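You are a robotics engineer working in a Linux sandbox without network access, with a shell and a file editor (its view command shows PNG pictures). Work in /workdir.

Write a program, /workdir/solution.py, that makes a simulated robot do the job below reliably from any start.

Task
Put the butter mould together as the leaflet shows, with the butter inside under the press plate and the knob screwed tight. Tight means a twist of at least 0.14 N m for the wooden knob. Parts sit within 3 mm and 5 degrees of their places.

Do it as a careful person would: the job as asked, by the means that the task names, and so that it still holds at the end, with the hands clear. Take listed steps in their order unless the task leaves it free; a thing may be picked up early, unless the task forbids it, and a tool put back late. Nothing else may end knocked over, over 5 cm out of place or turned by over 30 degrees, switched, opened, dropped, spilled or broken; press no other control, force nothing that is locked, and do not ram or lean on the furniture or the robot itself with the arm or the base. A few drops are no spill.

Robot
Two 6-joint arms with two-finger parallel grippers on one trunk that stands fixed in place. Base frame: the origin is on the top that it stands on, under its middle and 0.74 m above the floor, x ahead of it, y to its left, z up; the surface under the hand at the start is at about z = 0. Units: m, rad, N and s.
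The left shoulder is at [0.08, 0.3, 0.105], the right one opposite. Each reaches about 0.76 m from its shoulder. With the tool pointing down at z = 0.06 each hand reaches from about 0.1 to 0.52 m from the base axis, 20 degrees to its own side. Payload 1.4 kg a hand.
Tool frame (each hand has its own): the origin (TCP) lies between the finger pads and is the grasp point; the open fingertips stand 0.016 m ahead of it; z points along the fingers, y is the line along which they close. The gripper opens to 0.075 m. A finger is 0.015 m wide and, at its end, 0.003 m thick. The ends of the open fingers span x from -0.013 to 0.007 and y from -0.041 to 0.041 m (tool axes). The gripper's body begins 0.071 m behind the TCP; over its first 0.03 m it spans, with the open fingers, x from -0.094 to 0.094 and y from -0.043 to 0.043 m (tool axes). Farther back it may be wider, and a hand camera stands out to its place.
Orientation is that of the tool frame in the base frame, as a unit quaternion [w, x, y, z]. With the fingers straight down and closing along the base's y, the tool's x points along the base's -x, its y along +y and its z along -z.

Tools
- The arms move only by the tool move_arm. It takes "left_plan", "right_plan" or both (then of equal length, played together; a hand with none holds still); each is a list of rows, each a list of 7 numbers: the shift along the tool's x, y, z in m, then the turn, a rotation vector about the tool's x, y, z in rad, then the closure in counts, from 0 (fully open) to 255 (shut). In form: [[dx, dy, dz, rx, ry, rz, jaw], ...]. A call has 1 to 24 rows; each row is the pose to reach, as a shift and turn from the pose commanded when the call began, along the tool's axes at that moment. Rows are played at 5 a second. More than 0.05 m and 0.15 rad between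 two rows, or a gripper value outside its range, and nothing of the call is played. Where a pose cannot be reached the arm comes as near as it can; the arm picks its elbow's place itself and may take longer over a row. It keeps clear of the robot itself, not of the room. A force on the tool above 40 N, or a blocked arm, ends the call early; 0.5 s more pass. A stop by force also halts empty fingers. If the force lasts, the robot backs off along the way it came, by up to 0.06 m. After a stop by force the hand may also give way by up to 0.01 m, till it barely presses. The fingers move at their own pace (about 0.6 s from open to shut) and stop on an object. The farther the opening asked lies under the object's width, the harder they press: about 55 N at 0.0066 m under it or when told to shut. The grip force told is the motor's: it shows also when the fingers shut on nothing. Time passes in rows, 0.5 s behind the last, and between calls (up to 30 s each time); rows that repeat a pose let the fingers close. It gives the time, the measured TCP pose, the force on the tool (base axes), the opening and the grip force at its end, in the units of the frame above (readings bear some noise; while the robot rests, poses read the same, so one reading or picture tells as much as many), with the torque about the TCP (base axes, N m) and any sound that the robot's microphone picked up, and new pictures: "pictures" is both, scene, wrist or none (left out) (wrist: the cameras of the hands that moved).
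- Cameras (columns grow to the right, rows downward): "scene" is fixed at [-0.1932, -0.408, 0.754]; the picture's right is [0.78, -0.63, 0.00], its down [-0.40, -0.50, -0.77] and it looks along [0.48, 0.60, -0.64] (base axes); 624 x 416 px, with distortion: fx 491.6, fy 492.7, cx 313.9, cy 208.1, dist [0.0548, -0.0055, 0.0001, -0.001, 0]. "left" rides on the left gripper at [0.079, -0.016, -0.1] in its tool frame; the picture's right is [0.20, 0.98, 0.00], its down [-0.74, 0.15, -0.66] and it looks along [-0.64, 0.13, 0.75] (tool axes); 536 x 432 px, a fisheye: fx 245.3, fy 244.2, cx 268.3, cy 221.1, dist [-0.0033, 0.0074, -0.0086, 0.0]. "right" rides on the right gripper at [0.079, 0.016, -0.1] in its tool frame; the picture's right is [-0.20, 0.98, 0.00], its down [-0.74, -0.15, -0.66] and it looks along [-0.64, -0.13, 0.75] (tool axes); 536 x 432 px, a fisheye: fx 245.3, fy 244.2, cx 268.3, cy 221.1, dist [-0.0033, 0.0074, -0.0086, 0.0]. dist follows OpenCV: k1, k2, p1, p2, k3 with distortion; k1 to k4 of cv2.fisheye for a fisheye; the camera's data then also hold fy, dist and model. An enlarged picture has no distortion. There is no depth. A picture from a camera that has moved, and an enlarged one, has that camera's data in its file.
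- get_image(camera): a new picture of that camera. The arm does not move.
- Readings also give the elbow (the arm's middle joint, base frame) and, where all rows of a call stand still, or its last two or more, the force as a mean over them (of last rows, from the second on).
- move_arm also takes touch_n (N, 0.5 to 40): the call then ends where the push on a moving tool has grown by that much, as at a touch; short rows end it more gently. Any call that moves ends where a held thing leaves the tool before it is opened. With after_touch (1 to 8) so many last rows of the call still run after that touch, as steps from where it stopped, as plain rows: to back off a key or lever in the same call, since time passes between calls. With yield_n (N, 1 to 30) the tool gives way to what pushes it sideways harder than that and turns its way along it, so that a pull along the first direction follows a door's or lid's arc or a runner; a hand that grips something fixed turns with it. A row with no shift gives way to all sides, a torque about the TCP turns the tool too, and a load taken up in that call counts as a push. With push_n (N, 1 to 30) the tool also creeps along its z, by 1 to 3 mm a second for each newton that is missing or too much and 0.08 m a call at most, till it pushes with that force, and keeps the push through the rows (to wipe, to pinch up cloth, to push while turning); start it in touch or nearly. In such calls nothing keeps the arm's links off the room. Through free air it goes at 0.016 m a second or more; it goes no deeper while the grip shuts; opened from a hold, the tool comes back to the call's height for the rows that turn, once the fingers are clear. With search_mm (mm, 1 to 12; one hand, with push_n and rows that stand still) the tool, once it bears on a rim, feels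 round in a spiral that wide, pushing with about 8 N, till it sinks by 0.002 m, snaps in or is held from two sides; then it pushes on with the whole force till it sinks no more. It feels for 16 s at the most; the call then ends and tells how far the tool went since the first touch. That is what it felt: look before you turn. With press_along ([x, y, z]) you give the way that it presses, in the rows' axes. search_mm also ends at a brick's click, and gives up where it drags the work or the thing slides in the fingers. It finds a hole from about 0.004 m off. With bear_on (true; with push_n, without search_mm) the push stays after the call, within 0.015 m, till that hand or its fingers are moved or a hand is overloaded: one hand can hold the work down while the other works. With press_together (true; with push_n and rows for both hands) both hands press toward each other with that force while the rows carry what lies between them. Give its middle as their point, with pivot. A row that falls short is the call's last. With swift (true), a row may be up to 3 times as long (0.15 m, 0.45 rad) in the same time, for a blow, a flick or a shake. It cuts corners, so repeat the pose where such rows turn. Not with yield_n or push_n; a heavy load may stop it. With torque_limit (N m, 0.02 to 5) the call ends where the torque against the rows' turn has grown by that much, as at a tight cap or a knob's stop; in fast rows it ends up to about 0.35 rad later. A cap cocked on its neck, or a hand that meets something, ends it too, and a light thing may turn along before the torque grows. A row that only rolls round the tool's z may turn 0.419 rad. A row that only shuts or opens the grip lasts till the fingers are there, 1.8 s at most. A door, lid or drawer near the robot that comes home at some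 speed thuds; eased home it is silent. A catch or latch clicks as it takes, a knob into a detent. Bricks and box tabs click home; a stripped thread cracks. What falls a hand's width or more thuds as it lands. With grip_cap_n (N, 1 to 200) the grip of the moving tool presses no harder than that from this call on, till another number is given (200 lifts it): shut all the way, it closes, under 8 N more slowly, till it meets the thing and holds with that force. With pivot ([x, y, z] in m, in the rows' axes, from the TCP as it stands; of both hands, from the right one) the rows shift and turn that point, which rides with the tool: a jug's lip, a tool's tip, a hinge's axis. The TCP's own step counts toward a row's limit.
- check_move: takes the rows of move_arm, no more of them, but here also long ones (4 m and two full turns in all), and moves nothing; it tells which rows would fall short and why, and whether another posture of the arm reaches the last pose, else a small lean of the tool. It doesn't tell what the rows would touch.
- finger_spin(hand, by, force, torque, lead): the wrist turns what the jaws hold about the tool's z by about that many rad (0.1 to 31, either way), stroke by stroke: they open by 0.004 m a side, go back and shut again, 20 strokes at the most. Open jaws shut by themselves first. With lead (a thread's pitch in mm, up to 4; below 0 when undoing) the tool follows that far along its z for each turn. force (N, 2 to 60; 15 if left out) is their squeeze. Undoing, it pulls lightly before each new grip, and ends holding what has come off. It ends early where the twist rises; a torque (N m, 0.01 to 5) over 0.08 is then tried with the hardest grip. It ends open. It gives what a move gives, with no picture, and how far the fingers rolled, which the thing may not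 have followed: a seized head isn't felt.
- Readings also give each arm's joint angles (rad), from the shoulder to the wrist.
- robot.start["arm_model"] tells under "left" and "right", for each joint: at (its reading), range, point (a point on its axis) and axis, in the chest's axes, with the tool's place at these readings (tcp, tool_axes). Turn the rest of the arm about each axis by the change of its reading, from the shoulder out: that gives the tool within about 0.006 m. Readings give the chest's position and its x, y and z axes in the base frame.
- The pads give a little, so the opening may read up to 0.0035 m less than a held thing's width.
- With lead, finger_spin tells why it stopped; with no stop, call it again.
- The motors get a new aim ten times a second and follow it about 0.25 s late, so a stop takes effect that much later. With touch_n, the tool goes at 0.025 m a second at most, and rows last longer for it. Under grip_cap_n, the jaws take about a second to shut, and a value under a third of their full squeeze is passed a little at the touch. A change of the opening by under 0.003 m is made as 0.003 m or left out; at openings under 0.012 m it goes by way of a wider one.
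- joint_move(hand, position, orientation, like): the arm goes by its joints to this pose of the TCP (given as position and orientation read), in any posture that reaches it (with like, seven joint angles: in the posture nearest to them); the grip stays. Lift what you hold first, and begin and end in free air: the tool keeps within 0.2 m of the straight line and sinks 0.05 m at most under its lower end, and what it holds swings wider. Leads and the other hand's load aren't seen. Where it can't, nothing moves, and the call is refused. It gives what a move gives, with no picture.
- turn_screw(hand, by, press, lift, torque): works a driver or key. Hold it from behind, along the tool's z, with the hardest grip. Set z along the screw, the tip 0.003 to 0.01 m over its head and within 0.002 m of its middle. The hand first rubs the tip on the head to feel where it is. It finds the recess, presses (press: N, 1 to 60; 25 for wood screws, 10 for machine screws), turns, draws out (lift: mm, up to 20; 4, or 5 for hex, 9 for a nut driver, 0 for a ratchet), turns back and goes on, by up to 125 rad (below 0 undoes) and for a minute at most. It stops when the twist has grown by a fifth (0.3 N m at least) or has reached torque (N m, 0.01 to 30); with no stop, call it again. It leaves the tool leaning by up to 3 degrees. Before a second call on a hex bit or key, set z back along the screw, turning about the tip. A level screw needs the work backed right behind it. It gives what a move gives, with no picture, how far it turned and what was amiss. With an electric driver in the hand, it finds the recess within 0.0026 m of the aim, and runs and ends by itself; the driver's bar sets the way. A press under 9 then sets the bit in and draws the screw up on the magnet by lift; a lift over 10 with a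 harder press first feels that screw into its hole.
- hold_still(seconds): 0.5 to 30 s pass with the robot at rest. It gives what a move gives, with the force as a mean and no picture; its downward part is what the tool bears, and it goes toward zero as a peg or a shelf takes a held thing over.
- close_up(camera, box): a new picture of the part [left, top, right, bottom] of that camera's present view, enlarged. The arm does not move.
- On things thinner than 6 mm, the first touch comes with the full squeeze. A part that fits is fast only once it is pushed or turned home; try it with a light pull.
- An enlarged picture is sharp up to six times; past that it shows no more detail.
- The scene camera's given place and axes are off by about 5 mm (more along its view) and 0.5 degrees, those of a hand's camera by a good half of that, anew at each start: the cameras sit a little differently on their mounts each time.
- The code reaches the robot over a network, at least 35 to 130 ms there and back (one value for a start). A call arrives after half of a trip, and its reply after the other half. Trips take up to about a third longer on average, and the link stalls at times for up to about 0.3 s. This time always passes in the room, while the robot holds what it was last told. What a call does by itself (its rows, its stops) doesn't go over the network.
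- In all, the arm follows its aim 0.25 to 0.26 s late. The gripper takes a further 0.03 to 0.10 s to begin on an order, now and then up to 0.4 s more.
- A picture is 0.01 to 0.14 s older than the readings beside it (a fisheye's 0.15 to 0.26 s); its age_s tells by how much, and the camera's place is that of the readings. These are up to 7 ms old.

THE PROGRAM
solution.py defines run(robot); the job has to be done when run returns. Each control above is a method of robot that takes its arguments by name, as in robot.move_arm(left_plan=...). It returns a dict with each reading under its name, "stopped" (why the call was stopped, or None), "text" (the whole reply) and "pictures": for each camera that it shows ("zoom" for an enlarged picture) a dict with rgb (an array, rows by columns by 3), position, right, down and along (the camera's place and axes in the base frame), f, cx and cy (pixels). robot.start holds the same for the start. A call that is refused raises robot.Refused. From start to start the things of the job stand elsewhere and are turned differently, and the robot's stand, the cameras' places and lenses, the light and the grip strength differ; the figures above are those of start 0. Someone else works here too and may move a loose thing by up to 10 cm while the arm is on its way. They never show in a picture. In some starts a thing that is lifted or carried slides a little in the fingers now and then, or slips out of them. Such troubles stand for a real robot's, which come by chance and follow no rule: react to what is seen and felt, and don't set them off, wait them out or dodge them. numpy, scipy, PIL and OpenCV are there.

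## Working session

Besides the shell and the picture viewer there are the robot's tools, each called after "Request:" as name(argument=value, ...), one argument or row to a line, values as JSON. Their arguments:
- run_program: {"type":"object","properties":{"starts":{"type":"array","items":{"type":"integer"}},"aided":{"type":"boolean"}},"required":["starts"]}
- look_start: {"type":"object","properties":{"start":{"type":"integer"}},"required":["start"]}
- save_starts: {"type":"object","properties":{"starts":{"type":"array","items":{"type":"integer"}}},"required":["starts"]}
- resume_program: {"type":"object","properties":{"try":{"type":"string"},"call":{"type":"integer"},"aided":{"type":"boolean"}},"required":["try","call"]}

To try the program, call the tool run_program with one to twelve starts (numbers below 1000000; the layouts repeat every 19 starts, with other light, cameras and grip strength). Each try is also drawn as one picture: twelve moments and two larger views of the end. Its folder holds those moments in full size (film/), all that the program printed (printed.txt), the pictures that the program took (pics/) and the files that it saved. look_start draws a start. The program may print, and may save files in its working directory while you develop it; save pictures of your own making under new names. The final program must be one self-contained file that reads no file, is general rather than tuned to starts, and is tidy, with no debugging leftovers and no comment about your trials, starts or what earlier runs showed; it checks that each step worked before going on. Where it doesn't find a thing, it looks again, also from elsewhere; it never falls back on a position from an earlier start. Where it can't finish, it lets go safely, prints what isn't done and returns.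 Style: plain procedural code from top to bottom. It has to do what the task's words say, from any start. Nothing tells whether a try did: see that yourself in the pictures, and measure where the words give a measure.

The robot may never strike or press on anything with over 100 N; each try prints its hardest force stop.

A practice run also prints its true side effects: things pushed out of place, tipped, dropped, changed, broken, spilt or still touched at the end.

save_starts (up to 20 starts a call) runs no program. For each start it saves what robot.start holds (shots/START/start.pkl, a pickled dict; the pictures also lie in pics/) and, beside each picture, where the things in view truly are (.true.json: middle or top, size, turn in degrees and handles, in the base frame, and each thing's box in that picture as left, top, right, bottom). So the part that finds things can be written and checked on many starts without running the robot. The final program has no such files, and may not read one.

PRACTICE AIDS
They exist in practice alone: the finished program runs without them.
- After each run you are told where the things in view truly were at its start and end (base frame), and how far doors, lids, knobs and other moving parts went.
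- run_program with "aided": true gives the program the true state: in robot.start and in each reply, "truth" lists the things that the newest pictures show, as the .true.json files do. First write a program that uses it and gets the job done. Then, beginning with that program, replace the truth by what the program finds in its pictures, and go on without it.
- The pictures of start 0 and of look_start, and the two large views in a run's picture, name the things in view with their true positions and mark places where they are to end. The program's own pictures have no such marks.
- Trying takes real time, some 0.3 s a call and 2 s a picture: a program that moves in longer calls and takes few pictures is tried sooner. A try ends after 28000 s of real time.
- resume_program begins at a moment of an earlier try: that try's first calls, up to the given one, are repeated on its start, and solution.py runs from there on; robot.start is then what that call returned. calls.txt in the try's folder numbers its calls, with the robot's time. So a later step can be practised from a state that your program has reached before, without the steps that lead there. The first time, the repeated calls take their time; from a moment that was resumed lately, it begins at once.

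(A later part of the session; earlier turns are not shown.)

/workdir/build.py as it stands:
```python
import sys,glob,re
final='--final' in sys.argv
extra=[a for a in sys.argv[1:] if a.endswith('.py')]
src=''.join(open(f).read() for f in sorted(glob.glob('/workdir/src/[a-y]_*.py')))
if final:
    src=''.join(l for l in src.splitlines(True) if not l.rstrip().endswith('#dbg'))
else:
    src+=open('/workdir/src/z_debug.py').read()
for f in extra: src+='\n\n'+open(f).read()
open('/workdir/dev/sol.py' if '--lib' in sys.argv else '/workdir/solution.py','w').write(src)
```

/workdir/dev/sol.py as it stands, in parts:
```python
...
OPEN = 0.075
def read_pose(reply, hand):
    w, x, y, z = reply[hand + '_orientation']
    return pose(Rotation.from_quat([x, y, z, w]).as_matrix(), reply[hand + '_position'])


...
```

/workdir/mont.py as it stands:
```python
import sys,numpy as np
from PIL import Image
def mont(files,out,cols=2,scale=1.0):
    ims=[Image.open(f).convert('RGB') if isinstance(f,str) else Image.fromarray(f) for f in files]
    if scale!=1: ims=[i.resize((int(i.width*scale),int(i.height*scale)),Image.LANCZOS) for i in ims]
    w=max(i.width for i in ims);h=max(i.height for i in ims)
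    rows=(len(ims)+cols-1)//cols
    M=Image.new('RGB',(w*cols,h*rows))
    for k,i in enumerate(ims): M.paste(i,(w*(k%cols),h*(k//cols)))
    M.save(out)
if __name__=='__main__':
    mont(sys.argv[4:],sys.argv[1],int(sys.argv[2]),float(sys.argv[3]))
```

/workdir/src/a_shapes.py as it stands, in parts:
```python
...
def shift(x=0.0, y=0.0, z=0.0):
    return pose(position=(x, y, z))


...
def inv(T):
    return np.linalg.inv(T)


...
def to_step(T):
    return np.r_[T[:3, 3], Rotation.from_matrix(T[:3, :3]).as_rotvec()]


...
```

```bash
cd /workdir; cat src/f_survey.py
```

```text
# ---------------------------------------------------------------- the first look round

AREA = (0.07, 0.66, -0.62, 0.72)
HOME = (0.0, 0.34, 0.11)
ERROR_SPREAD = np.r_[np.array([0.8, 0.5, 0.5, 3, 2.5, 2.5]) * DEG, [3 * MM] * 6, [0.35 * DEG] * 3]

# Where each hand stands to look round: bearing, radius, height, roll and lean.
STATIONS = ((0.1, 0.38, 0.16, 0.0, 0.2), (0.3, 0.35, 0.155, 1.2, 0.08), (0.8, 0.38, 0.165, 0.0, 0.2),
            (0.9, 0.21, 0.15, 0.0, 0.0), (0.0, 0.2, 0.15, 0.0, 0.0), (-0.9, 0.22, 0.15, 0.0, 0.0),
            (-0.75, 0.34, 0.15, 0.9, 0.05), (-0.1, 0.35, 0.15, -1.4, 0.06))


def make_thing(kind, T=None, on=None):
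    """A thing on the table; floor is the height of what it lies flat on, None where that isn't known."""
    return SimpleNamespace(kind=kind, shape=SHAPES[kind], pose=shift(0.3) if T is None else T, lost=T is None, on=on,
                           floor=0.01 if on else 0.004 * (kind == 'butter'), checked=False)


def upright_rests(thing):
    """The poses, but for its place, in which a thing may stand at first."""
    return flat(0, 0, thing.floor, np.arange(0, 0.1 if thing.kind == 'knob' else np.pi, 7.5 * DEG))


def look_round(world, stations, thing=None):
    """Views from some stations, given as (arm, hand pose); with an enlarged picture of a thing, if one is given."""
    views = []
    for arm, T in stations:
        rest(world, partner(world, arm))
        follow(world, arm, way_to(arm, T))
        views.append(close_view(world, arm, thing) if thing else look(world, arm))
    return views


def finger_tips(width):
    return np.array([(0.0059, side * (width / 2 + 0.0015), 0.0144) for side in (-1, 1)])


def find_finger_tips(arm, views):
    """Pixels of the open fingers' tips, dark against the brightest that the views show behind them."""
    bright = np.max([view['pictures'][0]['rgb'].max(2) for view in views], 0).astype(np.float32)
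    tips = []
    for u, v in project(views[0]['pictures'][0], moved(inv(arm.mount), finger_tips(OPEN))).round().astype(int):
        patch = cv2.resize(bright[v - 22:v + 26, u - 24:u + 24], None, fx=4, fy=4, interpolation=cv2.INTER_CUBIC)
        dark = patch < (np.percentile(patch, 3) + np.median(patch[:100])) / 2
        labels = cv2.connectedComponents(dark.astype(np.uint8))[1]
        rows, columns = np.nonzero(labels == np.bincount(labels[-1][labels[-1] > 0], minlength=2).argmax())
        tips.append((np.array([columns[rows < rows.min() + 8].mean(), rows.min()]) + 0.5) / 4 + (u - 24.5, v - 22.5))
    return np.array(tips)


def sighting(view, thing, found):
    """What a fit tells of the camera's pose against a thing, and how much that weighs."""
    seen = inv(view['camera']) @ found['pose']
    R, lever = seen[:3, :3].T, inv(seen)[:3, 3]
    carry = np.block([[R, np.cross(lever, R.T).T], [np.zeros((3, 3)), R]])
    doubt = 4 * inv(found['information'] + np.diag(spread(100, 100) ** -2)) + carry * spread(0.5, 0.15) ** 2 @ carry.T
    return SimpleNamespace(arm=view['arm'], joints=view['joints'], thing=thing, back=inv(seen),
                           weight=inv(np.linalg.cholesky(doubt)))


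def adjust(arm, errors):
    """Gives an arm its errors: joint offsets, the hand's shift at the home pose, the camera's step off its mount."""
    home = backward(arm, station(arm, *HOME))
    arm.offsets, arm.mount = errors[:6], arm.given_mount @ from_step(errors[9:])
    arm.shift = errors[6:9] + (forward(arm, home) - forward(arm, home + arm.offsets))[:3, 3]


def calibrate(world, views, sightings):
    """Settles the arms' errors and the sighted things' places together."""
    things = [t for t in world.things if any(s.thing is t for s in sightings)]
    places = np.array([t.pose for t in things]).reshape(-1, 4, 4)

    def misfits(x, tolerance):
        for thing, T in zip(things, places @ flat(x[30::3], x[31::3], 0, x[32::3])):
            thing.pose = T
        parts = [x[30:] / 0.1]
        for arm, errors in zip(world.arms, x[:30].reshape(2, 15)):
            adjust(arm, errors)
            tips = project(arm.lens, moved(inv(arm.mount), finger_tips(OPEN)))
            parts += [errors / ERROR_SPREAD, np.arcsinh(2 * (tips - arm.tips)).ravel()]
            own = [s for s in sightings if s.arm is arm]
            if own:
                cameras = hand_at(arm, np.array([s.joints for s in own])) @ arm.mount
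                off = [s.back for s in own] @ inv(cameras) @ [s.thing.pose for s in own]
                steps = np.c_[off[:, :3, 3], Rotation.from_matrix(off[:, :3, :3]).as_rotvec()]
                miss = np.einsum('nij,nj->ni', [s.weight for s in own], steps)
                size = (miss ** 2).sum(1, keepdims=True) / tolerance ** 2 + 1e-9
                parts.append((miss * np.sqrt(np.log1p(size) / size)).ravel())
        return np.concatenate(parts)

    x = np.zeros(30 + 3 * len(things))
    for tolerance in (30, 10, 3):
        x = least_squares(misfits, x, args=(tolerance,), x_scale=0.01, max_nfev=15).x
    misfits(x, tolerance)
    for view in views:
        posed(view)


def first_sightings(world, views, thing):
    """Finds a thing in each view on its own, as the arms are not calibrated yet, and keeps what agrees."""
    hits = []
    for view in views:
        y = view['camera'][1, 3]
        area = (AREA[0], 0.58, max(AREA[2], y - 0.36), min(AREA[3], y + 0.36))
        for score, T in find([view], thing.shape, upright_rests(thing), area, standing(world), 1, spread(4, 2.5)):
            if score > 0.3:
                found = fit(view, thing.shape, T, spread(10, 3.5))
                if found['match'] > 0.5:
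                    hits.append((score * found['match'], view, found))
    if not hits:
        return []
    places = np.array([found['pose'][:2, 3] for _, _, found in hits])
    agree = np.linalg.norm(places[:, None] - places, axis=-1) < 0.05
    scores = np.array([hit[0] for hit in hits])
    best = (agree @ scores + scores).argmax()
    yaw = yaw_of(hits[best][2]['pose'])
    thing.pose, thing.lost = flat(*places[agree[best]].mean(0), thing.floor, yaw), False
    sightings = []
    for _, view, found in itertools.compress(hits, agree[best]):
        if np.cos(yaw_of(found['pose']) - yaw) < 0:
            found = fit(view, thing.shape, found['pose'] @ turn(2, np.pi), spread(10, 3.5), widely=False)
        if found['match'] > 0.5:
            sightings.append(sighting(view, thing, found))
    return sightings


def all_sightings(world, views, thing, T):
    """Fits a thing near T in every view that shows it well."""
    fits = [(view, fit(view, thing.shape, T, spread(4, 1.2), standing(world, thing))) for view in views]
    return [sighting(view, thing, found) for view, found in fits if found['match'] > 0.5 and found['count'] > 25]


def survey(world):
    """Looks round with both hands, calibrates the arms and finds the things."""
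    views = []
    for arm in world.arms:
        own = look_round(world, [(arm, station(arm, *where)) for where in STATIONS])
        rest(world, arm)
        arm.lens, arm.table, arm.tips = own[0]['pictures'][0], table_tint(own), find_finger_tips(arm, own)
        views += own
    kinds = ['base', 'sides', 'ends', 'butter', 'knob', 'plate']
    world.things = [make_thing(kind) for kind in kinds]
    calibrate(world, views, [s for thing in world.things for s in first_sightings(world, views, thing)])
    world.things = [make_thing(kind) for kind in kinds + ['clamp', 'clamp']]
    sightings = []
    for thing in world.things:
        jitter = spread((4, 4, 0), (0, 0, 3))
        for score, T in find(views, thing.shape, upright_rests(thing), AREA, standing(world), 2, jitter):
            own = all_sightings(world, views, thing, T) if score > 0.2 and thing.lost else []
            if own:
                thing.pose, thing.lost = T, False
                sightings += own
    calibrate(world, views, sightings)
    pickle.dump([bare(v) for v in views], open('survey.pkl', 'wb')) if KEEP[0] else 0  #dbg


def take_stock(world):
    """Notes the mould, the boards in their holders, the butter's dish, and how far the free table surely reaches."""
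    world.mould = world.things[0]
    world.extent = [t.pose[:2, 3] for t in world.things] + [arm.points[0, :2] for arm in world.arms]
    for thing in list(world.things):
        if thing.kind in ('sides', 'ends'):
            board = thing.kind[:-1]
            thing.kind, thing.shape = board + ' holder', SHAPES[board + ' holder']
            world.things += [make_thing(board) if thing.lost else make_thing(board, thing.pose @ slot, thing)
                             for slot in IN_HOLDER]
        if thing.kind == 'butter' and not thing.lost:
            world.things.append(make_thing('dish', shift(z=-thing.floor) @ thing.pose))


# ---------------------------------------------------------------- keeping track of things

def lose(thing):
    thing.lost = True
    return Trouble(f'the {thing.kind} is not where it was')


def relocate(world, thing, T):
    """Gives a thing a new pose; what stands on it goes along."""
    for other in world.things:
        if other.on is thing:
            relocate(world, other, T @ inv(thing.pose) @ other.pose)
    for arm in world.arms:
        if arm.holds is thing:
            arm.grip = inv(hand_pose(arm)) @ T
    thing.pose = T


SEEN = 0.2  # a thing that is there has at least this share of its edges borne out


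def fit_resting(world, view, thing, T):
    """Fits a thing that lies about at T."""
    upward = abs(T[2, :3]) > 0.7
    if thing.floor is None:
        return fit(view, thing.shape, T, spread(np.where(upward, 0.3, 3), 2), standing(world, thing))
    doubt = spread(np.where(upward, 1.5, 3), np.where(upward, 1.3, 0.5))
    return fit(view, thing.shape, levelled(thing, T, thing.floor), doubt, standing(world, thing))


def refit(world, view, thing):
    """Corrects a thing's pose from a view; tells whether it is still there."""
    found = fit_resting(world, view, thing, thing.pose)
    if thing is not world.mould:  #dbg
        print('  refit', thing.kind, '%.2f %.2f' % (found['match'], weakest(found)), found['count'], mmdeg(inv(thing.pose) @ found['pose']))  #dbg
        keep('refit', view, thing.kind, thing.pose, thing.floor, standing(world, thing), world.robot.truth)  #dbg
        snap(view, [(thing.shape, found['pose'])], 'refit_' + thing.kind[:5])  #dbg
    else:  #dbg
        print(' mould %.2f %.2f' % (found['match'], weakest(found)), end='')  #dbg
    if found['match'] > SEEN:
        relocate(world, thing, found['pose'])
    return found['match'] > SEEN


def check_ends(world, view, thing):
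    """Corrects the pose of a thing that has been pushed along itself, so that most of its edges still fit."""
    whole = dict(view, pictures=view['pictures'][:1])
    along = thing.pose[:3, 0] * (1, 1, 0)
    fits = [fit_resting(world, whole, thing, shift(*step * along) @ thing.pose) for step in (0, -0.02, 0.02, -0.04, 0.04)]
    best = np.argmax([weakest(found) + 0.1 * (k == 0) for k, found in enumerate(fits)])
    if best:
        print('NUDGED', thing.kind, ['%.2f' % weakest(f) for f in fits])  #dbg
        relocate(world, thing, fits[best]['pose'])


def turned_otherwise(world, view, part):
    """Tells a part's pose from those that look nearly alike; true if it was mistaken."""
    poses = [T for T in look_alikes(part, part.pose) if not part.on or T[2, 2] > 0.9] or [part.pose]
    fits = [fit_resting(world, view, part, T) for T in poses]
    best = np.argmax([evidence(found) + 4 * (k == 0) for k, found in enumerate(fits)])
    print('  alike', ['%.0f' % evidence(f) for f in fits])  #dbg
    if best:
        relocate(world, part, righted(part, fits[best]['pose']))
    part.checked = True
    return best > 0


def fit_in_all(world, views, thing, T):
    """Fits a thing near T to several views together; gives the pose and how well they bear it out."""
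    others = standing(world, thing)
    for doubt in (spread(5, 4), spread(2.5, 1.5)):
        fits = [found for view in views if (found := fit(view, thing.shape, T, doubt, others))['count'] > 20]
        weights = [found['match'] ** 4 * inv(4 * inv(found['information'] + np.diag(doubt ** -2)) + np.diag(spread(1, 0.3) ** 2))
                   for found in fits]
        if not fits:
            return SimpleNamespace(pose=T, match=0.0, score=0.0, evidence=0.0)
        pull = sum(weight @ to_step(inv(T) @ found['pose']) for weight, found in zip(weights, fits))
        T = T @ from_step(np.linalg.solve(sum(weights) + 1e-3 * np.eye(6), pull))
    match = sum(found['match'] * found['count'] for found in fits) / (40 + sum(found['count'] for found in fits))
    sunk = max(0, -0.003 - clearance([T], thing.shape['point'][::3], others))
    score = (match + weakest(*fits)) / 2 - 20 * sunk
    return SimpleNamespace(pose=T, match=match, score=score, evidence=sum(map(evidence, fits)))


def any_rests(thing):
    """Poses, but for its place, in which a fallen thing may lie: flat on the table, or aslant on something."""
    count = 3000
    aslant = RANDOM.random(count) < 0.6
    poses = flat(0, 0, 0, RANDOM.uniform(0, 2 * np.pi, count)) @ turn(0, aslant * RANDOM.normal(0, 0.4, count))
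    poses = poses @ turn(2, RANDOM.uniform(0, 2 * np.pi, count)) @ RANDOM.choice(QUARTER_TURNS, count)
    poses = poses @ shift(*-thing.shape['middle'])
    floors = aslant * RANDOM.choice([0, 0, 0, 0.012, 0.024, 0.04, 0.06, 0.08], count)
    poses[:, 2, 3] += floors - moved(poses, thing.shape['corners'])[..., 2].min(1)
    return poses


def search(world, views, thing, area):
    """The pose of a thing that the views bear out best."""
    if thing is world.mould:
        rests, jitter = turn(2, np.arange(0, 2 * np.pi, 7.5 * DEG)), spread((4, 4, 0), (0, 0, 3))
    else:
        rests, jitter = any_rests(thing), spread(5, 6)
    others = standing(world, thing)
    same_colour = [(shape, T) for shape, T in others if shape['colour'][0] == thing.shape['colour'][0]]
    poses = [T for masks in (others, same_colour) for _, T in find(views, thing.shape, rests, area, masks, 12, jitter)[:5]]
    if thing.kind in PLACES and not world.mould.lost:
        poses += [world.mould.pose @ place for place in world.places[thing.kind]]
    fits = [fit_in_all(world, views, thing, T) for T in poses + [thing.pose]]
    print('  search', ['%.2f' % f.score for f in fits])  #dbg
    steps = [way * step for step in np.arange(0.02, 0.45 * np.ptp(thing.shape['corners'][:, 0]), 0.02) for way in (1, -1)]
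    fits += [fit_in_all(world, views, thing, found.pose @ shift(step))
             for found in sorted(fits, key=lambda found: -found.match)[:3] for step in steps]
    best = max(fits, key=lambda found: found.score)
    size = np.linalg.norm(thing.shape['corners'] - thing.shape['middle'], axis=1).max()
    for reach in np.linspace(0.025, 0.004, 16 if best.score > 0.45 else 40):
        step = from_step(RANDOM.normal(size=6) * np.repeat([0.003, reach / size], 3))
        tried = RANDOM.choice(look_alikes(thing, best.pose)) @ about(thing.shape['middle'], step)
        best = max(best, fit_in_all(world, views, thing, tried), key=lambda found: found.score)
    alikes = [fit_in_all(world, views, thing, T) for T in look_alikes(thing, best.pose)]
    ALL[:] = fits + alikes  #dbg
    best = max([found for found in alikes if found.score > best.score - 0.1] or [best], key=lambda found: found.evidence)
    print('SEEK', thing.kind, len(views), '%.2f (%.2f)' % (best.score, best.match), best.pose[:3, 3] * 1e3, best.pose[2, :3], true_near(world, thing, best.pose))  #dbg
    keep_seek(world, views, thing, area, best.pose)  #dbg
    return best


def stations_near(world, thing):
    """Three stations with a near and clear view of a thing's place, each with the hand rolled another way."""
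    points = moved(thing.pose, thing.shape['middle']) + box_corners((-20, 20, -20, 20, 0, 10))
    hand, stations = hand_shape(OPEN), []
    for roll in (-1.3, 0, 1.3):
        options = []
        for arm, bearing, radius in itertools.product(world.arms, np.arange(-1, 1.2, 0.1), np.arange(0.2, 0.385, 0.03)):
            T = station(arm, bearing, radius, 0.15, roll, max(0, 3 * (radius - 0.3)))
            seen = moved(inv(T @ arm.mount), points)
            clear = in_picture(arm.lens, project(arm.lens, seen), 40) & ~hidden_by(hand, moved(inv(T), points), arm.mount[:3, 3])
            if slack(arm, T) > 0.03:
                options.append(((clear / np.linalg.norm(seen, axis=1)).sum() * RANDOM.uniform(0.8, 1), arm, T))
        stations.append(max(options, key=lambda option: option[0])[1:])
    return sorted(stations, key=lambda pair: pair[0].hand)


def search_near(world, thing, radius):
    """Looks for a thing within a radius of the place that it is thought to have."""
    x, y = thing.pose[:2, 3]
    views = look_round(world, stations_near(world, thing), thing if radius < 0.1 else None)
    return search(world, views, thing, (x - radius, x + radius, y - radius, y + radius))


def seek(world, thing):
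    """Finds a lost thing: first near its last place, then all over the table; each find gets a closer look."""
    for attempt in range(3):
        if attempt:
            turned_by = (attempt - 1) * np.array([0.25, -0.03, 0, -0.4, 0])
            stations = [(arm, station(arm, *(where + turned_by))) for arm in world.arms for where in STATIONS]
            thing.pose = search(world, look_round(world, stations), thing, AREA).pose
        else:
            thing.pose = search_near(world, thing, 0.2).pose
        found = search_near(world, thing, 0.06)
        T = found.pose
        if found.score > 0.38:
            lies_flat = abs(T[2, :3]).max() > 0.995 and moved(T, thing.shape['corners'])[:, 2].min() < 0.004
            thing.floor, thing.on, thing.lost, thing.checked = 0.0 if lies_flat else None, None, False, False
            T = levelled(thing, T, 0) if lies_flat else T
            thing.pose = T if thing is world.mould else righted(thing, T)
            return
    raise Trouble(f'the {thing.kind} is nowhere to be seen')
```

```bash
cd /workdir; r=runs/040_start33; ls $r | grep -i 'butte' | head; sed -n 213,228p $r/calls.txt; python3 mont.py pics/m.png 1 1.0 $(ls $r/v*refit_butte.jpg | head -4)
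```

```text
butter1.pkl
v043_refit_butte.jpg
v044_refit_butte.jpg
v045_seek_butter.jpg
v046_seek_butter.jpg
v047_seek_butter.jpg
v048_seek_butter.jpg
v049_refit_butte.jpg
v050_refit_butte.jpg
v051_seek_butter.jpg
213 364.4 s move_arm
214 365.2 s move_arm
215 370.7 s move_arm
216 373.3 s move_arm
217 373.4 s get_image
218 373.4 s close_up
219 375.7 s move_arm
220 375.8 s get_image
221 375.9 s close_up
222 377.1 s move_arm
223 378.2 s move_arm
224 379.4 s move_arm
225 381.0 s move_arm
226 386.9 s move_arm
227 388.1 s move_arm
228 388.1 s get_image
```

View /workdir/pics/m.png

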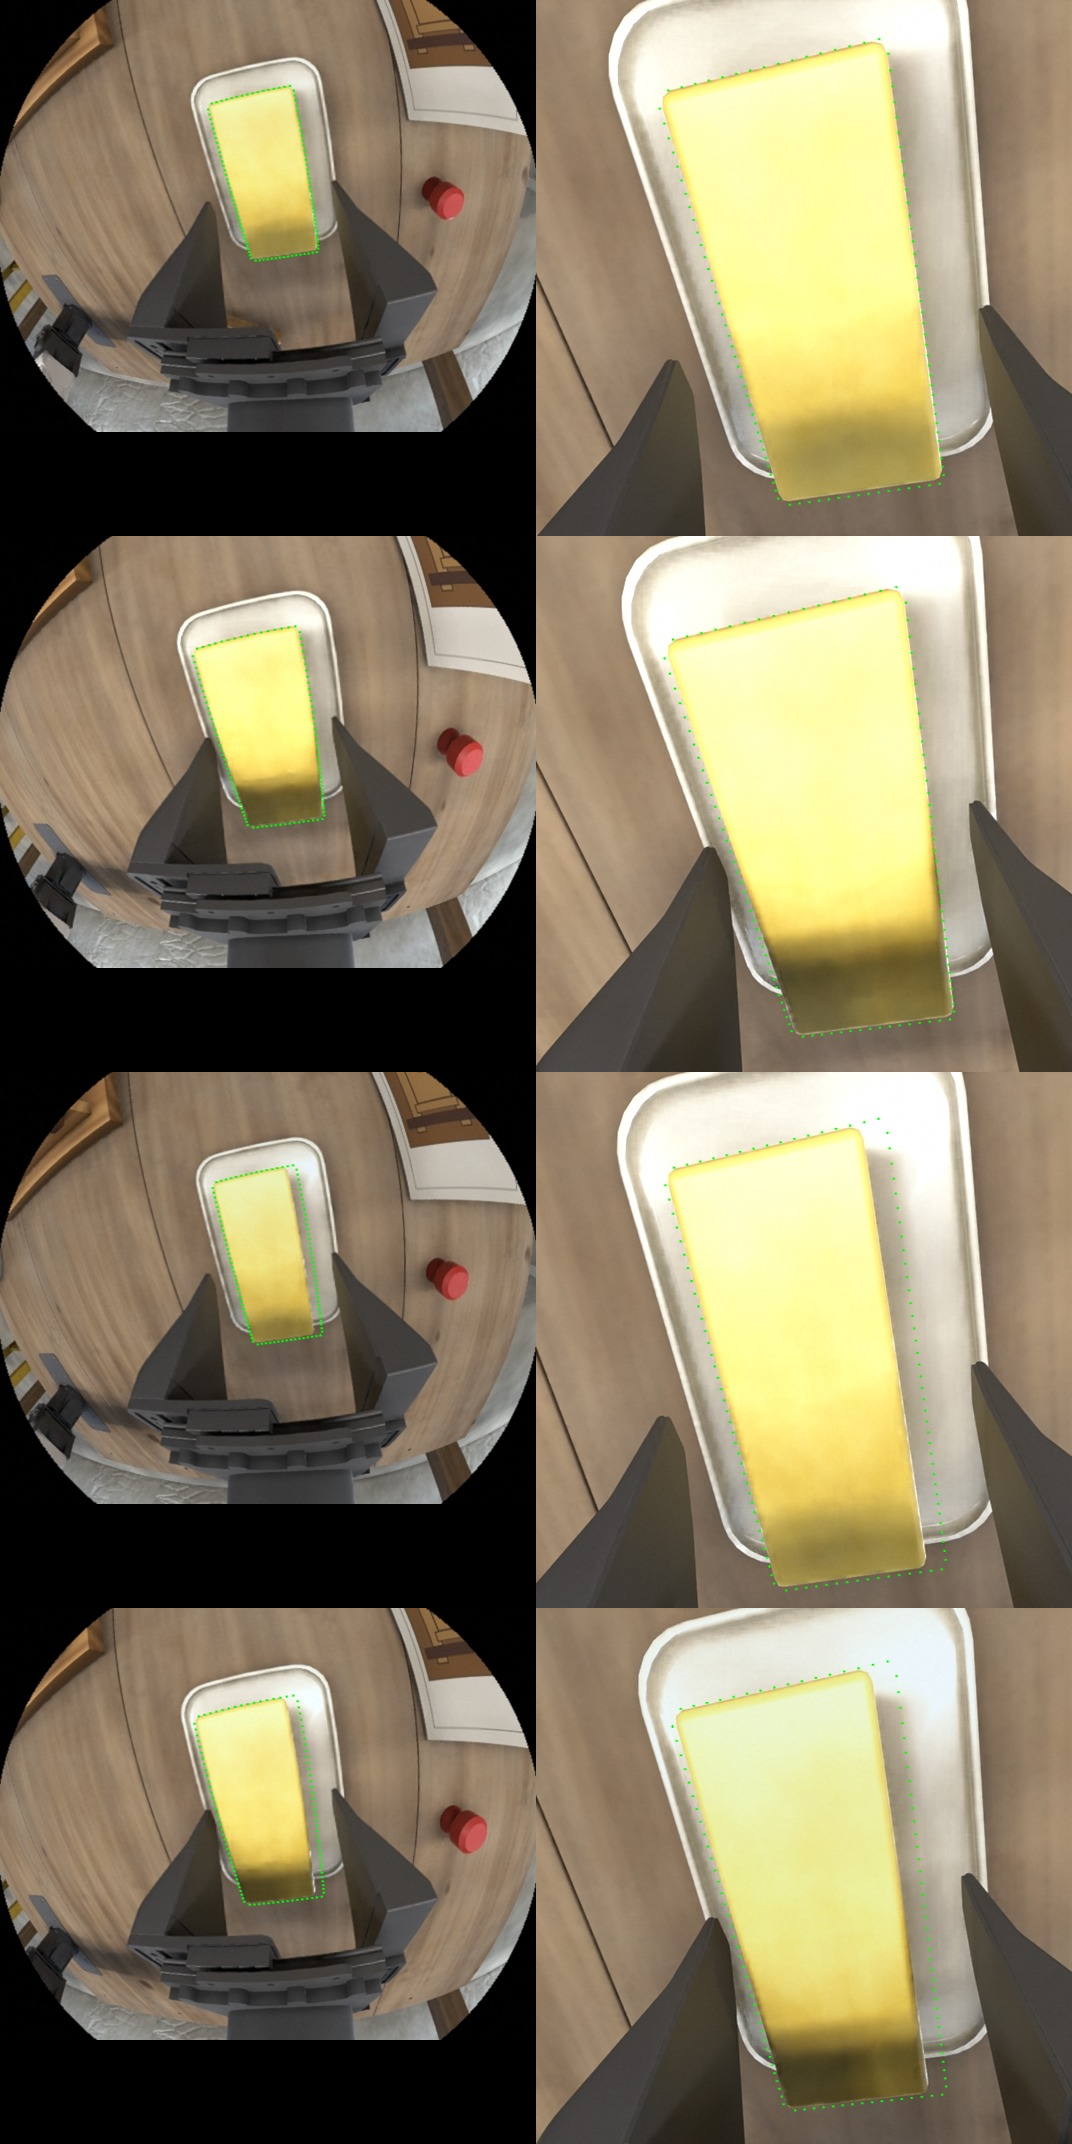

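```bash
cd /workdir; ls -t dev | head -30; ls runs | awk -F_ '{print $1}' | uniq -c | tail -14; cat dev/x_resume.py; for f in $(ls -t dev/x_*.py | head -4); do echo "--- $f"; cat $f; done
```

```text
sol.py
t_seek.py
resume.txt
x_resume.py
t_reach.py
t_pick.py
x_butter3.py
x_butter2.py
x_butter.py
sum.sh
t_a.py
x_chaos.py
f0.txt
f1.txt
t_flip.py
chaos.txt
t_butter.py
x_stats.py
slide1.pkl
slide0.pkl
t_slide.py
nudge0.pkl
nudge1.pkl
t_nudge.py
t_pres2.py
pres1.pkl
pres0.pkl
t_pres.py
t_insp.py
o1.txt
      4 027
      4 028
      1 029
      1 030
      1 031
      4 032
      1 033
      1 034
      1 035
      1 036
      1 037
      1 038
      1 039
      7 040
@logged
def run(robot):
    KEEP[0]=True;LIMIT[0]=6
    world,=restore(robot,open('/workdir/dev/resume.txt').read().split()[0])
    for arm in world.arms:
        arm.force=robot.start[arm.hand+'_finger_force']
        if arm.holds and not hasattr(arm.grasp,'skew'): arm.grasp.skew=np.eye(4)
    n=int(open('/workdir/dev/resume.txt').read().split()[1]);left=lambda:sum(map(len,world.places.values()));goal=left()-n
    world.troubles=0
    while left()>max(goal,0) and world.troubles<6:
        went_well(next_step,world,next(k for k in PLACES if world.places[k]))
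    stand_down(world)
    print('left',left(),'troubles',world.troubles,file=sys.__stdout__)
--- dev/x_resume.py
@logged
def run(robot):
    KEEP[0]=True;LIMIT[0]=6
    world,=restore(robot,open('/workdir/dev/resume.txt').read().split()[0])
    for arm in world.arms:
        arm.force=robot.start[arm.hand+'_finger_force']
        if arm.holds and not hasattr(arm.grasp,'skew'): arm.grasp.skew=np.eye(4)
    n=int(open('/workdir/dev/resume.txt').read().split()[1]);left=lambda:sum(map(len,world.places.values()));goal=left()-n
    world.troubles=0
    while left()>max(goal,0) and world.troubles<6:
        went_well(next_step,world,next(k for k in PLACES if world.places[k]))
    stand_down(world)
    print('left',left(),'troubles',world.troubles,file=sys.__stdout__)
--- dev/x_butter3.py
def say(arm,r,*a): print(*a,r[arm.hand+'_width'],r[arm.hand+'_finger_force'],r[arm.hand+'_wrist_force'][2],'t',r['clock'],file=sys.__stdout__)
class Stop(Exception): pass
real_set=set_fingers
def stop(*a,**k): raise Stop()
@logged
def run(robot):
    global set_fingers
    world,=restore(robot,'028_start14/butter1')
    part=next(t for t in world.things if t.kind=='butter');plan=plan_move(world,part);arm=plan.arm
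    set_fingers=stop
    try: rest(world,partner(world,arm));take(world,arm,part,plan.grasp)
    except Stop: pass
    set_fingers=real_set
    def grip(op,cap):
        r=robot.move_arm(**{arm.hand+'_plan':[[0,0,0,0,0,0,round(255*(1-op/OPEN))]]*2},grip_cap_n=cap);say(arm,r,op,cap,r['stopped'])
    def g(op,n=2):
        return robot.move_arm(**{arm.hand+'_plan':[[0,0,0,0,0,0,round(255*(1-op/OPEN))]]*n},grip_cap_n=200)
    def mv(rows,op,pic='none'):
        r=robot.move_arm(**{arm.hand+'_plan':[[*map(float,to_step(inv(arm.aim)@T)),round(255*(1-op/OPEN))] for T in rows]},pictures=pic)
        arm.aim=read_pose(r,arm.hand) if r['stopped'] else rows[-1]
        return r
    def s(r): return '%.1f/%.1f%s'%(r[arm.hand+'_width']*1e3,r[arm.hand+'_finger_force'],'*'*bool(r['stopped']))
    def z(r):
        t=[t for t in r['truth'] if t['name']=='butter block'][0];return 'z%.0f t%s'%((r[arm.hand+'_position'][2]-t['centre'][2])*1e3,t.get('tilt'))
    home=arm.aim
    for op in [.0478]*6+[.0481]*6+[.0484]*6:
        g(.068);a=g(op)
        b=mv([shift(z=z)@home for z in (.005,.01,.015,.02,.025,.025)],op,'wrist')
        c=mv([shift(x=-y/2,y=y,z=.03)@home for y in (.03,.06,.03,0,-.03,-.03,0,0)],op,'wrist')
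        d=mv([shift(z=z)@home for z in (.02,.015,.01,.005,0,-.003,-.003)],op)
        print('%.1f'%(op*1e3),s(a),s(b),z(b),s(c),z(c),s(d),file=sys.__stdout__)
    g(.065)
--- dev/x_butter2.py
def say(arm,r,*a): print(*a,r[arm.hand+'_width'],r[arm.hand+'_finger_force'],r[arm.hand+'_wrist_force'][2],'t',r['clock'],file=sys.__stdout__)
class Stop(Exception): pass
real_set=set_fingers
def stop(*a,**k): raise Stop()
@logged
def run(robot):
    global set_fingers
    world,=restore(robot,'028_start14/butter1')
    part=next(t for t in world.things if t.kind=='butter');plan=plan_move(world,part);arm=plan.arm
    set_fingers=stop
    try: rest(world,partner(world,arm));take(world,arm,part,plan.grasp)
    except Stop: pass
    set_fingers=real_set
    def grip(op,cap):
        r=robot.move_arm(**{arm.hand+'_plan':[[0,0,0,0,0,0,round(255*(1-op/OPEN))]]*2},grip_cap_n=cap);say(arm,r,op,cap,r['stopped'])
    def g(op,cap,n=2):
        return robot.move_arm(**{arm.hand+'_plan':[[0,0,0,0,0,0,round(255*(1-op/OPEN))]]*n},grip_cap_n=cap)
    for op,cap in ((0,2.5),(0,3),(.046,3),(0,3.5),(0,4)):
        out=[]
        for k in range(16):
            t=g(CH.uniform(.06,.072),200)['clock'];r=g(op,cap);h=robot.hold_still(seconds=1)
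            out.append('%.1f/%.1f%s%s'%(h[arm.hand+'_width']*1e3,h[arm.hand+'_finger_force'],'*'*bool(r['stopped']),'!'*(abs(r[arm.hand+'_width']-h[arm.hand+'_width'])>.0005)))
        print(op,cap,' '.join(out),file=sys.__stdout__)
    grip(.062,200);grip(0,1);grip(.062,200)
CH=np.random.default_rng(1)
--- dev/x_butter.py
def say(arm,r,*a): print(*a,r[arm.hand+'_width'],r[arm.hand+'_finger_force'],r[arm.hand+'_wrist_force'][2],'t',r['clock'],file=sys.__stdout__)
class Stop(Exception): pass
real_set=set_fingers
def stop(*a,**k): raise Stop()
@logged
def run(robot):
    global set_fingers
    world,=restore(robot,'028_start14/butter1')
    part=next(t for t in world.things if t.kind=='butter');plan=plan_move(world,part);arm=plan.arm
    set_fingers=stop
    try: rest(world,partner(world,arm));take(world,arm,part,plan.grasp)
    except Stop: pass
    set_fingers=real_set
    def grip(op,cap):
        r=robot.move_arm(**{arm.hand+'_plan':[[0,0,0,0,0,0,round(255*(1-op/OPEN))]]*2},grip_cap_n=cap);say(arm,r,op,cap,r['stopped'])
    def mv(rows,op):
        r=robot.move_arm(**{arm.hand+'_plan':[[*map(float,to_step(inv(arm.aim)@T)),round(255*(1-op/OPEN))] for T in rows]},pictures='wrist');arm.aim=rows[-1]
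        t=[t for t in r['truth'] if t['name']=='butter block'][0]
        say(arm,r,'   moved',r['stopped'],np.round(t['centre']*1e3 if hasattr(t['centre'],'shape') else np.array(t['centre'])*1e3,1),t.get('tilt'),np.array(r[arm.hand+'_position'])*1e3)
    home=arm.aim
    for op in (.0492,.049,.0487,.0487,.0484,.0484,.048):
        grip(.06,200);grip(op,200)
        mv([shift(z=z)@home for z in (.004,.008,.012,.012)],op)
        mv([shift(y=y,z=.012)@home for y in (.02,-.015,.02,-.015,0,0)],op)
        mv([shift(z=z)@home for z in (.008,.004,0,0)],op)
    grip(.062,200)
```

```bash
cd /workdir; cat > dev/x_b4.py <<'E'
def s(r,h='right'): return '%.1f/%.1f%s'%(r[h+'_width']*1e3,r[h+'_finger_force'],'*'*bool(r['stopped']))
def run(robot):
    print(robot.start['text'])
    for k in range(4):
        r=robot.hold_still(seconds=0.5);print(s(r),r['right_wrist_force'],r['right_position'])
    r=robot.get_image(camera='right');print([t for t in r['truth'] if 'butter' in t['name']])
    for k in range(6):
        r=robot.move_arm(right_plan=[[0,0,-.004,0,0,0,92]]);print(s(r),r['right_wrist_force'],r['right_position'],r['stopped'])
    r=robot.get_image(camera='right');print([t for t in r['truth'] if 'butter' in t['name']])
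E
python3 build.py dev/x_b4.py
```

```text
(no output)
```

Request:
resume_program(
  try="040_start33",
  call=224,
  aided=true,
)

```text
start 33: the program ran to its end; ended at 389 s after 12 calls; force stops 0; side effects: bm butter broken; picture: runs/041_start33/film.png
truly, at the start (base frame, m): mould base middle [0.236, 0.087, 0.011], turned -176.0 degrees; mould side middle [0.223, 0.303, 0.045], turned 121.0 degrees; mould end middle [0.441, 0.257, 0.04], turned -79.0 degrees; mould clamp middle [0.485, 0.053, 0.02], turned -170.0 degrees; mould side middle [0.274, 0.333, 0.045], turned 121.0 degrees; mould end middle [0.453, 0.198, 0.04], turned -79.0 degrees; mould clamp middle [0.181, -0.14, 0.02], turned -82.0 degrees; butter block middle [0.47, -0.11, 0.029], turned -90.0 degrees; press plate middle [0.376, -0.323, 0.016], turned -40.0 degrees; wooden knob middle [0.622, -0.159, 0.019], turned -86.0 degrees; end holder middle [0.447, 0.228, 0.012], turned -79.0 degrees; side holder middle [0.248, 0.318, 0.012], turned -59.0 degrees; butter dish middle [0.47, -0.11, 0.005], turned -90.0 degrees; leaflet middle [0.664, 0.13, 0.133], turned -84.0 degrees; scrubbing brush middle [0.71, 0.573, 0.042], turned -96.0 degrees
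truly, at the end (base frame, m): mould base middle [0.236, 0.087, 0.011], turned -176.0 degrees; mould side middle [0.239, 0.052, 0.047], turned 4.0 degrees; mould end middle [0.302, 0.092, 0.052], turned -176.0 degrees; mould clamp middle [0.151, 0.081, 0.072], turned -176.0 degrees; mould side middle [0.234, 0.122, 0.047], turned -176.0 degrees; mould end middle [0.17, 0.083, 0.052], turned -176.0 degrees; mould clamp middle [0.322, 0.093, 0.072], turned 4.0 degrees; butter block middle [0.467, -0.112, 0.029], turned -90.0 degrees; press plate middle [0.376, -0.323, 0.016], turned -40.0 degrees; wooden knob middle [0.622, -0.159, 0.019], turned -86.0 degrees; butter dish middle [0.47, -0.11, 0.005], turned -90.0 degrees; side holder middle [0.248, 0.318, 0.012], turned -59.0 degrees; leaflet middle [0.664, 0.13, 0.133], turned -84.0 degrees; end holder middle [0.447, 0.228, 0.012], turned -79.0 degrees
clock: 379.4
left_position: [0.1849, 0.4654, 0.1557]
left_orientation: [0.015, -0.476, 0.879, 0.011]
left_wrist_force: [0.3, 0.3, -0.8]
left_mean force: [0.13, 0.14, 0.43]
left_ft_torque: [0.01, 0.0, 0.0]
left_width: 0.019
left_finger_force: 0.2
left_joint angles: [-0.93, -0.106, 0.0, 1.798, 1.414, 1.58, 0.061]
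left_elbow: [0.0549, 0.2938, 0.3678]
right_position: [0.47, -0.1113, 0.0536]
right_orientation: [-0.075, 0.692, 0.714, 0.079]
right_wrist_force: [0.5, 0.5, -0.2]
right_mean force: [1.0, 0.28, 0.23]
right_ft_torque: [-0.01, -0.01, -0.03]
right_width: 0.0486
right_finger_force: 3.2
right_joint angles: [0.26, 0.616, 0.0, 1.356, 1.112, 1.361, 1.805]
right_elbow: [0.227, -0.2549, 0.321]
right joints allow a turn about the tool's z of: [0.175, -4.014]
chest position: [0.0, 0.0002, 0.1049]
chest axes: [[1.0, 0.0, 0.0], [0.0, 1.0, 0.0], [0.0, 0.0, 1.0]]
48.6/3.1 [0.4, 0.2, 0.3] [0.4699, -0.1111, 0.0535]
48.6/2.9 [0.0, 0.4, -0.5] [0.4699, -0.1111, 0.0535]
48.6/2.5 [-0.5, 0.4, 1.0] [0.4699, -0.1111, 0.0535]
48.6/2.8 [1.1, 1.0, 0.4] [0.4699, -0.1111, 0.0535]
[{'name': 'butter block', 'centre': [0.471, -0.11, 0.029], 'size': [0.114, 0.05, 0.05], 'yaw': -90.0, 'tilt': 0, 'foot_top_z': [0.004, 0.054]}, {'name': 'butter dish', 'centre': [0.47, -0.11, 0.005], 'size': [0.16, 0.1, 0.009], 'yaw': -90.0, 'tilt': 0, 'foot_top_z': [0.0, 0.009]}]
48.6/2.2 [1.2, -0.1, -1.0] [0.4692, -0.1119, 0.0543] None
47.9/1.2* [1.5, 0.4, -1.0] [0.4674, -0.1139, 0.0562] stopped in row 1 (right hand): the held thing left the tool; the commanded pose is now the measured one
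47.9/0.0 [0.0, 0.9, -0.9] [0.4663, -0.1142, 0.0569] None
47.9/0.0 [0.5, 0.4, -0.9] [0.4668, -0.1151, 0.0603] None
47.9/0.1 [-0.2, 0.1, -1.0] [0.4659, -0.1154, 0.0626] None
47.9/0.2 [0.5, -0.1, -0.3] [0.4662, -0.1162, 0.0674] None
[{'name': 'butter block', 'centre': [0.467, -0.112, 0.029], 'size': [0.114, 0.05, 0.05], 'yaw': -90.0, 'tilt': 0, 'foot_top_z': [0.004, 0.054]}, {'name': 'butter dish', 'centre': [0.47, -0.11, 0.005], 'size': [0.16, 0.1, 0.009], 'yaw': -90.0, 'tilt': 0, 'foot_top_z': [0.0, 0.009]}]
```

```bash
cd /workdir; for r in runs/03[3-9]*; do echo "== $r"; head -c 2300 $r/printed.txt; done 2>/dev/null | cut -c1-420 | head -120
```

```text
== runs/033_start14
0.07 200 None 0.0698 0.1 0.2 t 781.6
0 1 None 0.0484 3.4 0.4 t 784.0
0.0473 6 None 0.0484 3.7 -0.1 t 787.5
0.0473 6 stopped in row 2 (right hand): the held thing left the tool; the commanded pose is now the measured one 0.0472 7.5 -0.8 t 791.1
0.0473 6 stopped in row 2 (right hand): the held thing left the tool; the commanded pose is now the measured one 0.0472 7.5 1.5 t 794.6
0.0473 6 stopped in row 2 (right hand): the held thing left the tool; the commanded pose is now the measured one 0.0472 7.1 1.1 t 798.1
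0.0473 200 None 0.048 4.5 -0.3 t 800.6
0.0473 200 None 0.048 4.8 0.5 t 803.0
0.0473 200 stopped in row 2 (right hand): the held thing left the tool; the commanded pose is now the measured one 0.0476 6.4 -0.2 t 805.4
0.0473 200 stopped in row 2 (right hand): the held thing left the tool; the commanded pose is now the measured one 0.0472 8.1 -0.1 t 807.8
0.0477 6 None 0.0476 5.1 0.0 t 811.6
0.0477 6 None 0.0472 7.2 -1.2 t 815.2
0.0477 6 stopped in row 2 (right hand): the held thing left the tool; the commanded pose is now the measured one 0.0476 4.8 0.3 t 819.1
0.0473 4 None 0.0484 3.2 -0.5 t 822.5
0.0473 4 None 0.0476 4.6 0.5 t 826.4
0.0473 4 stopped in row 2 (right hand): the held thing left the tool; the commanded pose is now the measured one 0.0472 6.9 1.9 t 829.9
0.07 200 None 0.0702 0.0 0.1 t 831.1
0 1 None 0.0495 1.1 0.0 t 833.5
0.062 200 None 0.0624 0.0 0.0 t 834.8
== runs/034_start14
0.06 200 None 0.0601 0.1 0.1 t 781.7
0.0492 200 None 0.0491 1.3 0.0 t 782.9
   moved None [ 466. -112.   29.] 0 [ 465.4 -114.    59.4] 0.0491 1.2 -1.2 t 784.4
   moved None [ 466. -114.   29.] 0 [ 465.  -115.    60.8] 0.0491 1.5 -1.4 t 786.2
   moved None [ 467. -114.   29.] 0 [ 465.4 -114.4   59.1] 0.0491 1.8 3.0 t 787.6
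0.06 200 None 0.0605 0.1 0.0 t 788.9
0.049 200 None 0.0491 0.0 0.1 t 790.7
   moved None [ 468. -113.   29.] 0 [ 468.2 -113.1   63.5] 0.0491 0.2 1.1 t 792.1
   moved None [ 469. -112.   29.] 0 [ 467.9 -113.4   62.1] 0.0491 0.0 1.1 t 793.9
   moved None [ 469. -112.   29.] 0 [ 468.2 -112.8   53.4] 0.0491 0.1 -0.2 t 795.4
0.06 200 None 0.0605 0.1 -0.4 t 796.6
0.0487 200 None 0.0491 0.0 -0.1 t 797.6
   moved None [ 469. -112.   29.] 0 [ 467.3 -113.3   60. ] 0.0491 0.0 -0.4 t 799.0
   moved None [ 469. -113.   29.] 0 [ 467.6 -113.5   62.1] 0.0491 0.1 -0.1 t 800.9
   moved None [ 469. -113.   29.] 0 [ 468.5 -112.6   55.1] 0.0491 0.1 -0.4 t 802.3
0.06 200 None 0.0605 0.0 0.1 t 803.5
0.0487 200 None 0.0491 0.1 0.0 t 804.7
   moved None [ 469. -113.   29.] 0 [ 467.6 -113.    59.9] 0.0491 0.0 0.0 t 806.2
   moved None [ 469. -113.   29.] 0 [ 466.  -113.4   63. ] 0.0491 0.0 -0.2 t 808.0
   moved None [ 469. -113.   29.] 0 [ 467.8 -112.4   56.3] 0.0491 0.0 -0.6 t 809.4
0.06 200 None 0.0605 0.0 -0.3 t 810.6
0.0484 200 None 0.0484 0.0 0.6 t 811.9
   moved None [ 469. -113.   29.] 0 [ 467.2 -112.4   62.7] 0.0484 0.1 -0.4 t 813.3
   moved None [ 468. -113.   29.] 0 [ 465.6 -114.3   63. ] 0.0484 0.1 -0.5 t 815.1
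   moved None [ 468. -113.   29.] 0 [ 467.3 -113.7   56.6] 0.0484 0.0 0.8 t 816.6
0.06 200 None 0.0605 0.0 0.4 t 817.6
0.0484 200 None 0.0484 0.1 -0.3 t 818.8
   moved None [ 468. -113.   29.] 0 [ 467.3 -112.8   62.8] 0.0484 0.1 0.7 t 820.2
   moved None [ 468. -113.   29.] 0 [ 466.7 -111.3   62.1] 0.0484 0.2 0.3 t 822.1
   moved None [ 468. -113.   29.] 0 [ 467.9 -111.5   55.1] 0.0484 0.1 -0.4 t 823.5
0.06 200 None 0.0605 0.0 0.1 t 824.7
0.048 200 None 0.0484 0.1 -0.1 t 825.9
   moved None [ 468. -113.   29.] 0 [ 466.4 -112.3   59.8] 0.0484 0.2 0.0 t 827.4
   moved None [ 469. -112.   29.] 0 [ 466.8 -112.9   61.7] 0.0484 0.0 0.6 t 829.2
   moved None [ 469. -112.   29.] 0 [ 468.6 -112.8   56.1] 0.0484 0.1 0.2 t 830.6
0.062 200 None 0.0624 0.1 0.5 t == runs/035_start14
0 2.5 48.0/4.3 48.0/4.0 44.5/0.9! 44.9/5.9 45.6/3.1 44.9/5.4 45.6/3.7 44.9/5.8 45.6/2.8 46.0/2.5 45.6/2.8 46.0/2.3 45.6/3.5 46.0/2.8 45.2/4.9 44.1/6.9!
0 3 44.1/5.1 44.5/5.2 44.5/5.1 43.3/7.1 44.5/2.3 41.7/16.4! 44.1/2.2 43.7/3.9 44.1/2.7 44.5/1.6 43.3/4.6 42.9/6.5 43.7/4.1 42.9/6.5 44.5/1.8 44.1/3.1
0.046 3 46.0/0.0 45.2/0.5 45.2/0.1 44.5/1.4 45.6/0.2 45.6/0.0 44.9/1.4 44.9/0.8 44.5/1.9 46.4/0.1 45.6/0.1 45.6/0.0 44.9/1.1 46.8/0.2 44.9/0.9 47.2/0.1
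0 3.5 42.1/6.0 42.5/5.7 42.5/5.1 42.5/4.7 42.5/4.8 42.5/5.0 42.1/6.9 41.7/7.4! 43.3/2.7 41.7/7.2 42.1/5.1 42.1/4.8 42.9/2.9 42.1/5.5 42.1/5.8 42.1/5.7
0 4 41.7/6.9 42.5/4.0 42.1/5.7 41.7/7.1 41.7/7.6 42.1/5.9 42.1/5.1 42.1/4.8 42.1/5.0 42.1/4.7 42.9/3.2 42.1/5.4 41.7/6.4 41.7/8.0 41.3/7.5! 41.7/5.9
0.062 200 None 0.062 0.1 0.7 t 1205.0
0 1 None 0.0406 14.2 0.6 t 1207.5
0.062 200 None 0.0616 0.1 -0.5 t 1208.7
== runs/036_start14
far 69.8>47.8:47.6/6.4(1.1s)* 69.4>47.8:48.4/4.1(1.2s) 69.0>47.8:47.6/5.8(1.1s)* 69.4>47.8:48.4/4.4(1.2s) 70.2>47.8:47.6/5.1(1.0s)* 69.8>47.8:48.4/3.2(1.2s) 69.4>47.8:47.6/6.4(1.2s)* 69.4>47.8:47.6/4.4(1.2s)* 69.8>47.8:48.4/3.6(1.3s) 69.4>47.8:47.6/6.6(1.0s)* 69.4>47.8:48.4/3.7(1.2s) 69.0>47.8:47.6/6.2(1.4s) 69.4>47.8:48.4/3.4(1.2s) 70.2>47.8:47.6/5.8(1.0s)* 69.4>47.8:48.4/3.8(1.2s) 69.4>47.8:47.6/5.5(1.1s)* 69.4>47.
near 51.5>47.8:48.4/3.9(1.0s) 52.3>47.8:47.2/6.9(1.0s)* 51.5>47.8:47.6/5.8(1.0s)* 51.5>47.8:48.4/3.5(1.0s) 52.3>47.8:47.6/5.2(1.0s)* 51.5>47.8:48.4/3.3(1.0s) 52.3>47.8:47.6/6.1(0.9s)* 51.5>47.8:48.4/3.4(1.1s) 52.3>47.8:47.2/7.0(1.0s)* 51.5>47.8:47.6/5.6(0.9s)* 51.5>47.8:48.4/3.2(1.0s) 52.3>47.8:47.6/6.7(1.6s) 51.5>47.8:47.6/5.4(1.2s) 51.5>47.8:48.4/4.0(1.0s) 52.3>47.8:47.6/6.4(1.1s)* 51.5>47.8:47.2/6.9(1.1s) 52.3>47.
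mid 55.8>47.8:48.4/3.4(1.0s) 55.4>47.8:47.2/6.8(1.4s) 55.4>47.8:47.6/6.3(1.2s)* 55.4>47.8:47.6/5.3(1.4s) 55.4>47.8:48.0/3.7(1.0s) 55.0>47.8:47.2/6.7(1.1s)* 55.4>47.8:47.6/4.8(1.0s)* 55.8>47.8:48.4/3.2(1.2s) 55.4>47.8:47.2/5.9(1.4s) 55.4>47.8:47.2/6.6(1.4s) 55.4>== runs/037_start14
47.8 47.6/5.9* 47.6/5.5 z24 t2 47.6/6.2 z25 t3 47.6/5.6
47.8 48.4/3.3 48.4/3.6 z22 t1 48.4/3.4 z22 t2 48.4/3.3
47.8 47.6/5.7* 47.6/4.9 z21 t1 47.6/5.7 z21 t2 47.6/5.2
47.8 48.4/3.7 48.4/3.1 z19 t2 48.4/3.8 z19 t2 48.4/3.2
47.8 47.6/6.0* 47.6/5.8 z20 t1 47.6/6.0 z20 t2 47.6/5.7
47.8 48.4/3.9 48.0/3.3 z19 t2 48.0/3.9 z20 t3 48.4/4.3
48.1 47.6/5.9* 47.6/5.1 z20 t1 47.6/5.5 z20 t2 47.6/5.5
48.1 47.6/6.5* 47.6/6.3 z18 t1 47.6/6.0 z18 t2 47.6/5.8
48.1 48.0/6.3* 48.0/6.0 z18 t1 48.0/6.4 z19 t2 48.0/6.3
Traceback (most recent call last):
  File "solution.py", line 1889, in run
    try: f(robot)
         ~^^^^^^^
  File "solution.py", line 1937, in run
    c=mv([shift(x=-y/2,y=y,z=.03)@home for y in (.03,.06,.03,0,-.03,-.03,0,0)],op,'wrist')
  File "solution.py", line 1927, in mv
    r=robot.move_arm(**{arm.hand+'_plan':[[*map(float,to_step(inv(arm.aim)@T)),round(255*(1-op/OPEN))] for T in rows]},pictures=pic)
Refused: row 1 steps farther than a row can; nothing moved
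== runs/038_start12
left 8 troubles 0
== runs/039_start18
left 0 troubles 1
```

```bash
cd /workdir; cat > dev/x_b4.py <<'E'
H='right'
def s(r,h=H): return '%.1f/%.1f%s'%(r[h+'_width']*1e3,r[h+'_finger_force'],'*'*bool(r['stopped']))
def run(robot):
    aim=[read_pose(robot.start,H)];home=aim[0]
    def mv(rows,op,**k):
        r=robot.move_arm(**{H+'_plan':[[*map(float,to_step(inv(aim[0])@T)),round(255*(1-op/OPEN))] for T in rows]},**k)
        aim[0]=read_pose(r,H) if r['stopped'] else rows[-1]
        return r
    def g(op,**k): return mv([aim[0]]*2,op,**k)
    def bz():
        t=[t for t in robot.get_image(camera=H)['truth'] if t['name']=='butter block'][0];return t['centre'],t['tilt']
    for k in range(10):
        out=[]
        for j in range(6):
            g(.055);a=g(.0477);out.append(s(a))
            if a[H+'_finger_force']>4.5: break
        if a[H+'_finger_force']<1: print(out,'DENT');return
        b=mv([shift(z=z)@home for z in (.005,.01,.015,.02,.025,.025)],.0477)
        z=bz()
        d=mv([shift(z=z)@home for z in (.02,.015,.01,.005,0,-.001,-.001)],.0477)
        print(out,s(b),z,'%.1f'%(b[H+'_position'][2]*1e3),s(d))
    for op in np.arange(.0474,.043,-.0003):
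        g(.055);a=g(op);h=robot.hold_still(seconds=1);g(.055);c=g(.048)
        print('%.1f'%(op*1e3),s(a),s(h),' test',s(c))
        if c[H+'_finger_force']<.7: break
E
python3 build.py dev/x_b4.py
```

```text
(no output)
```

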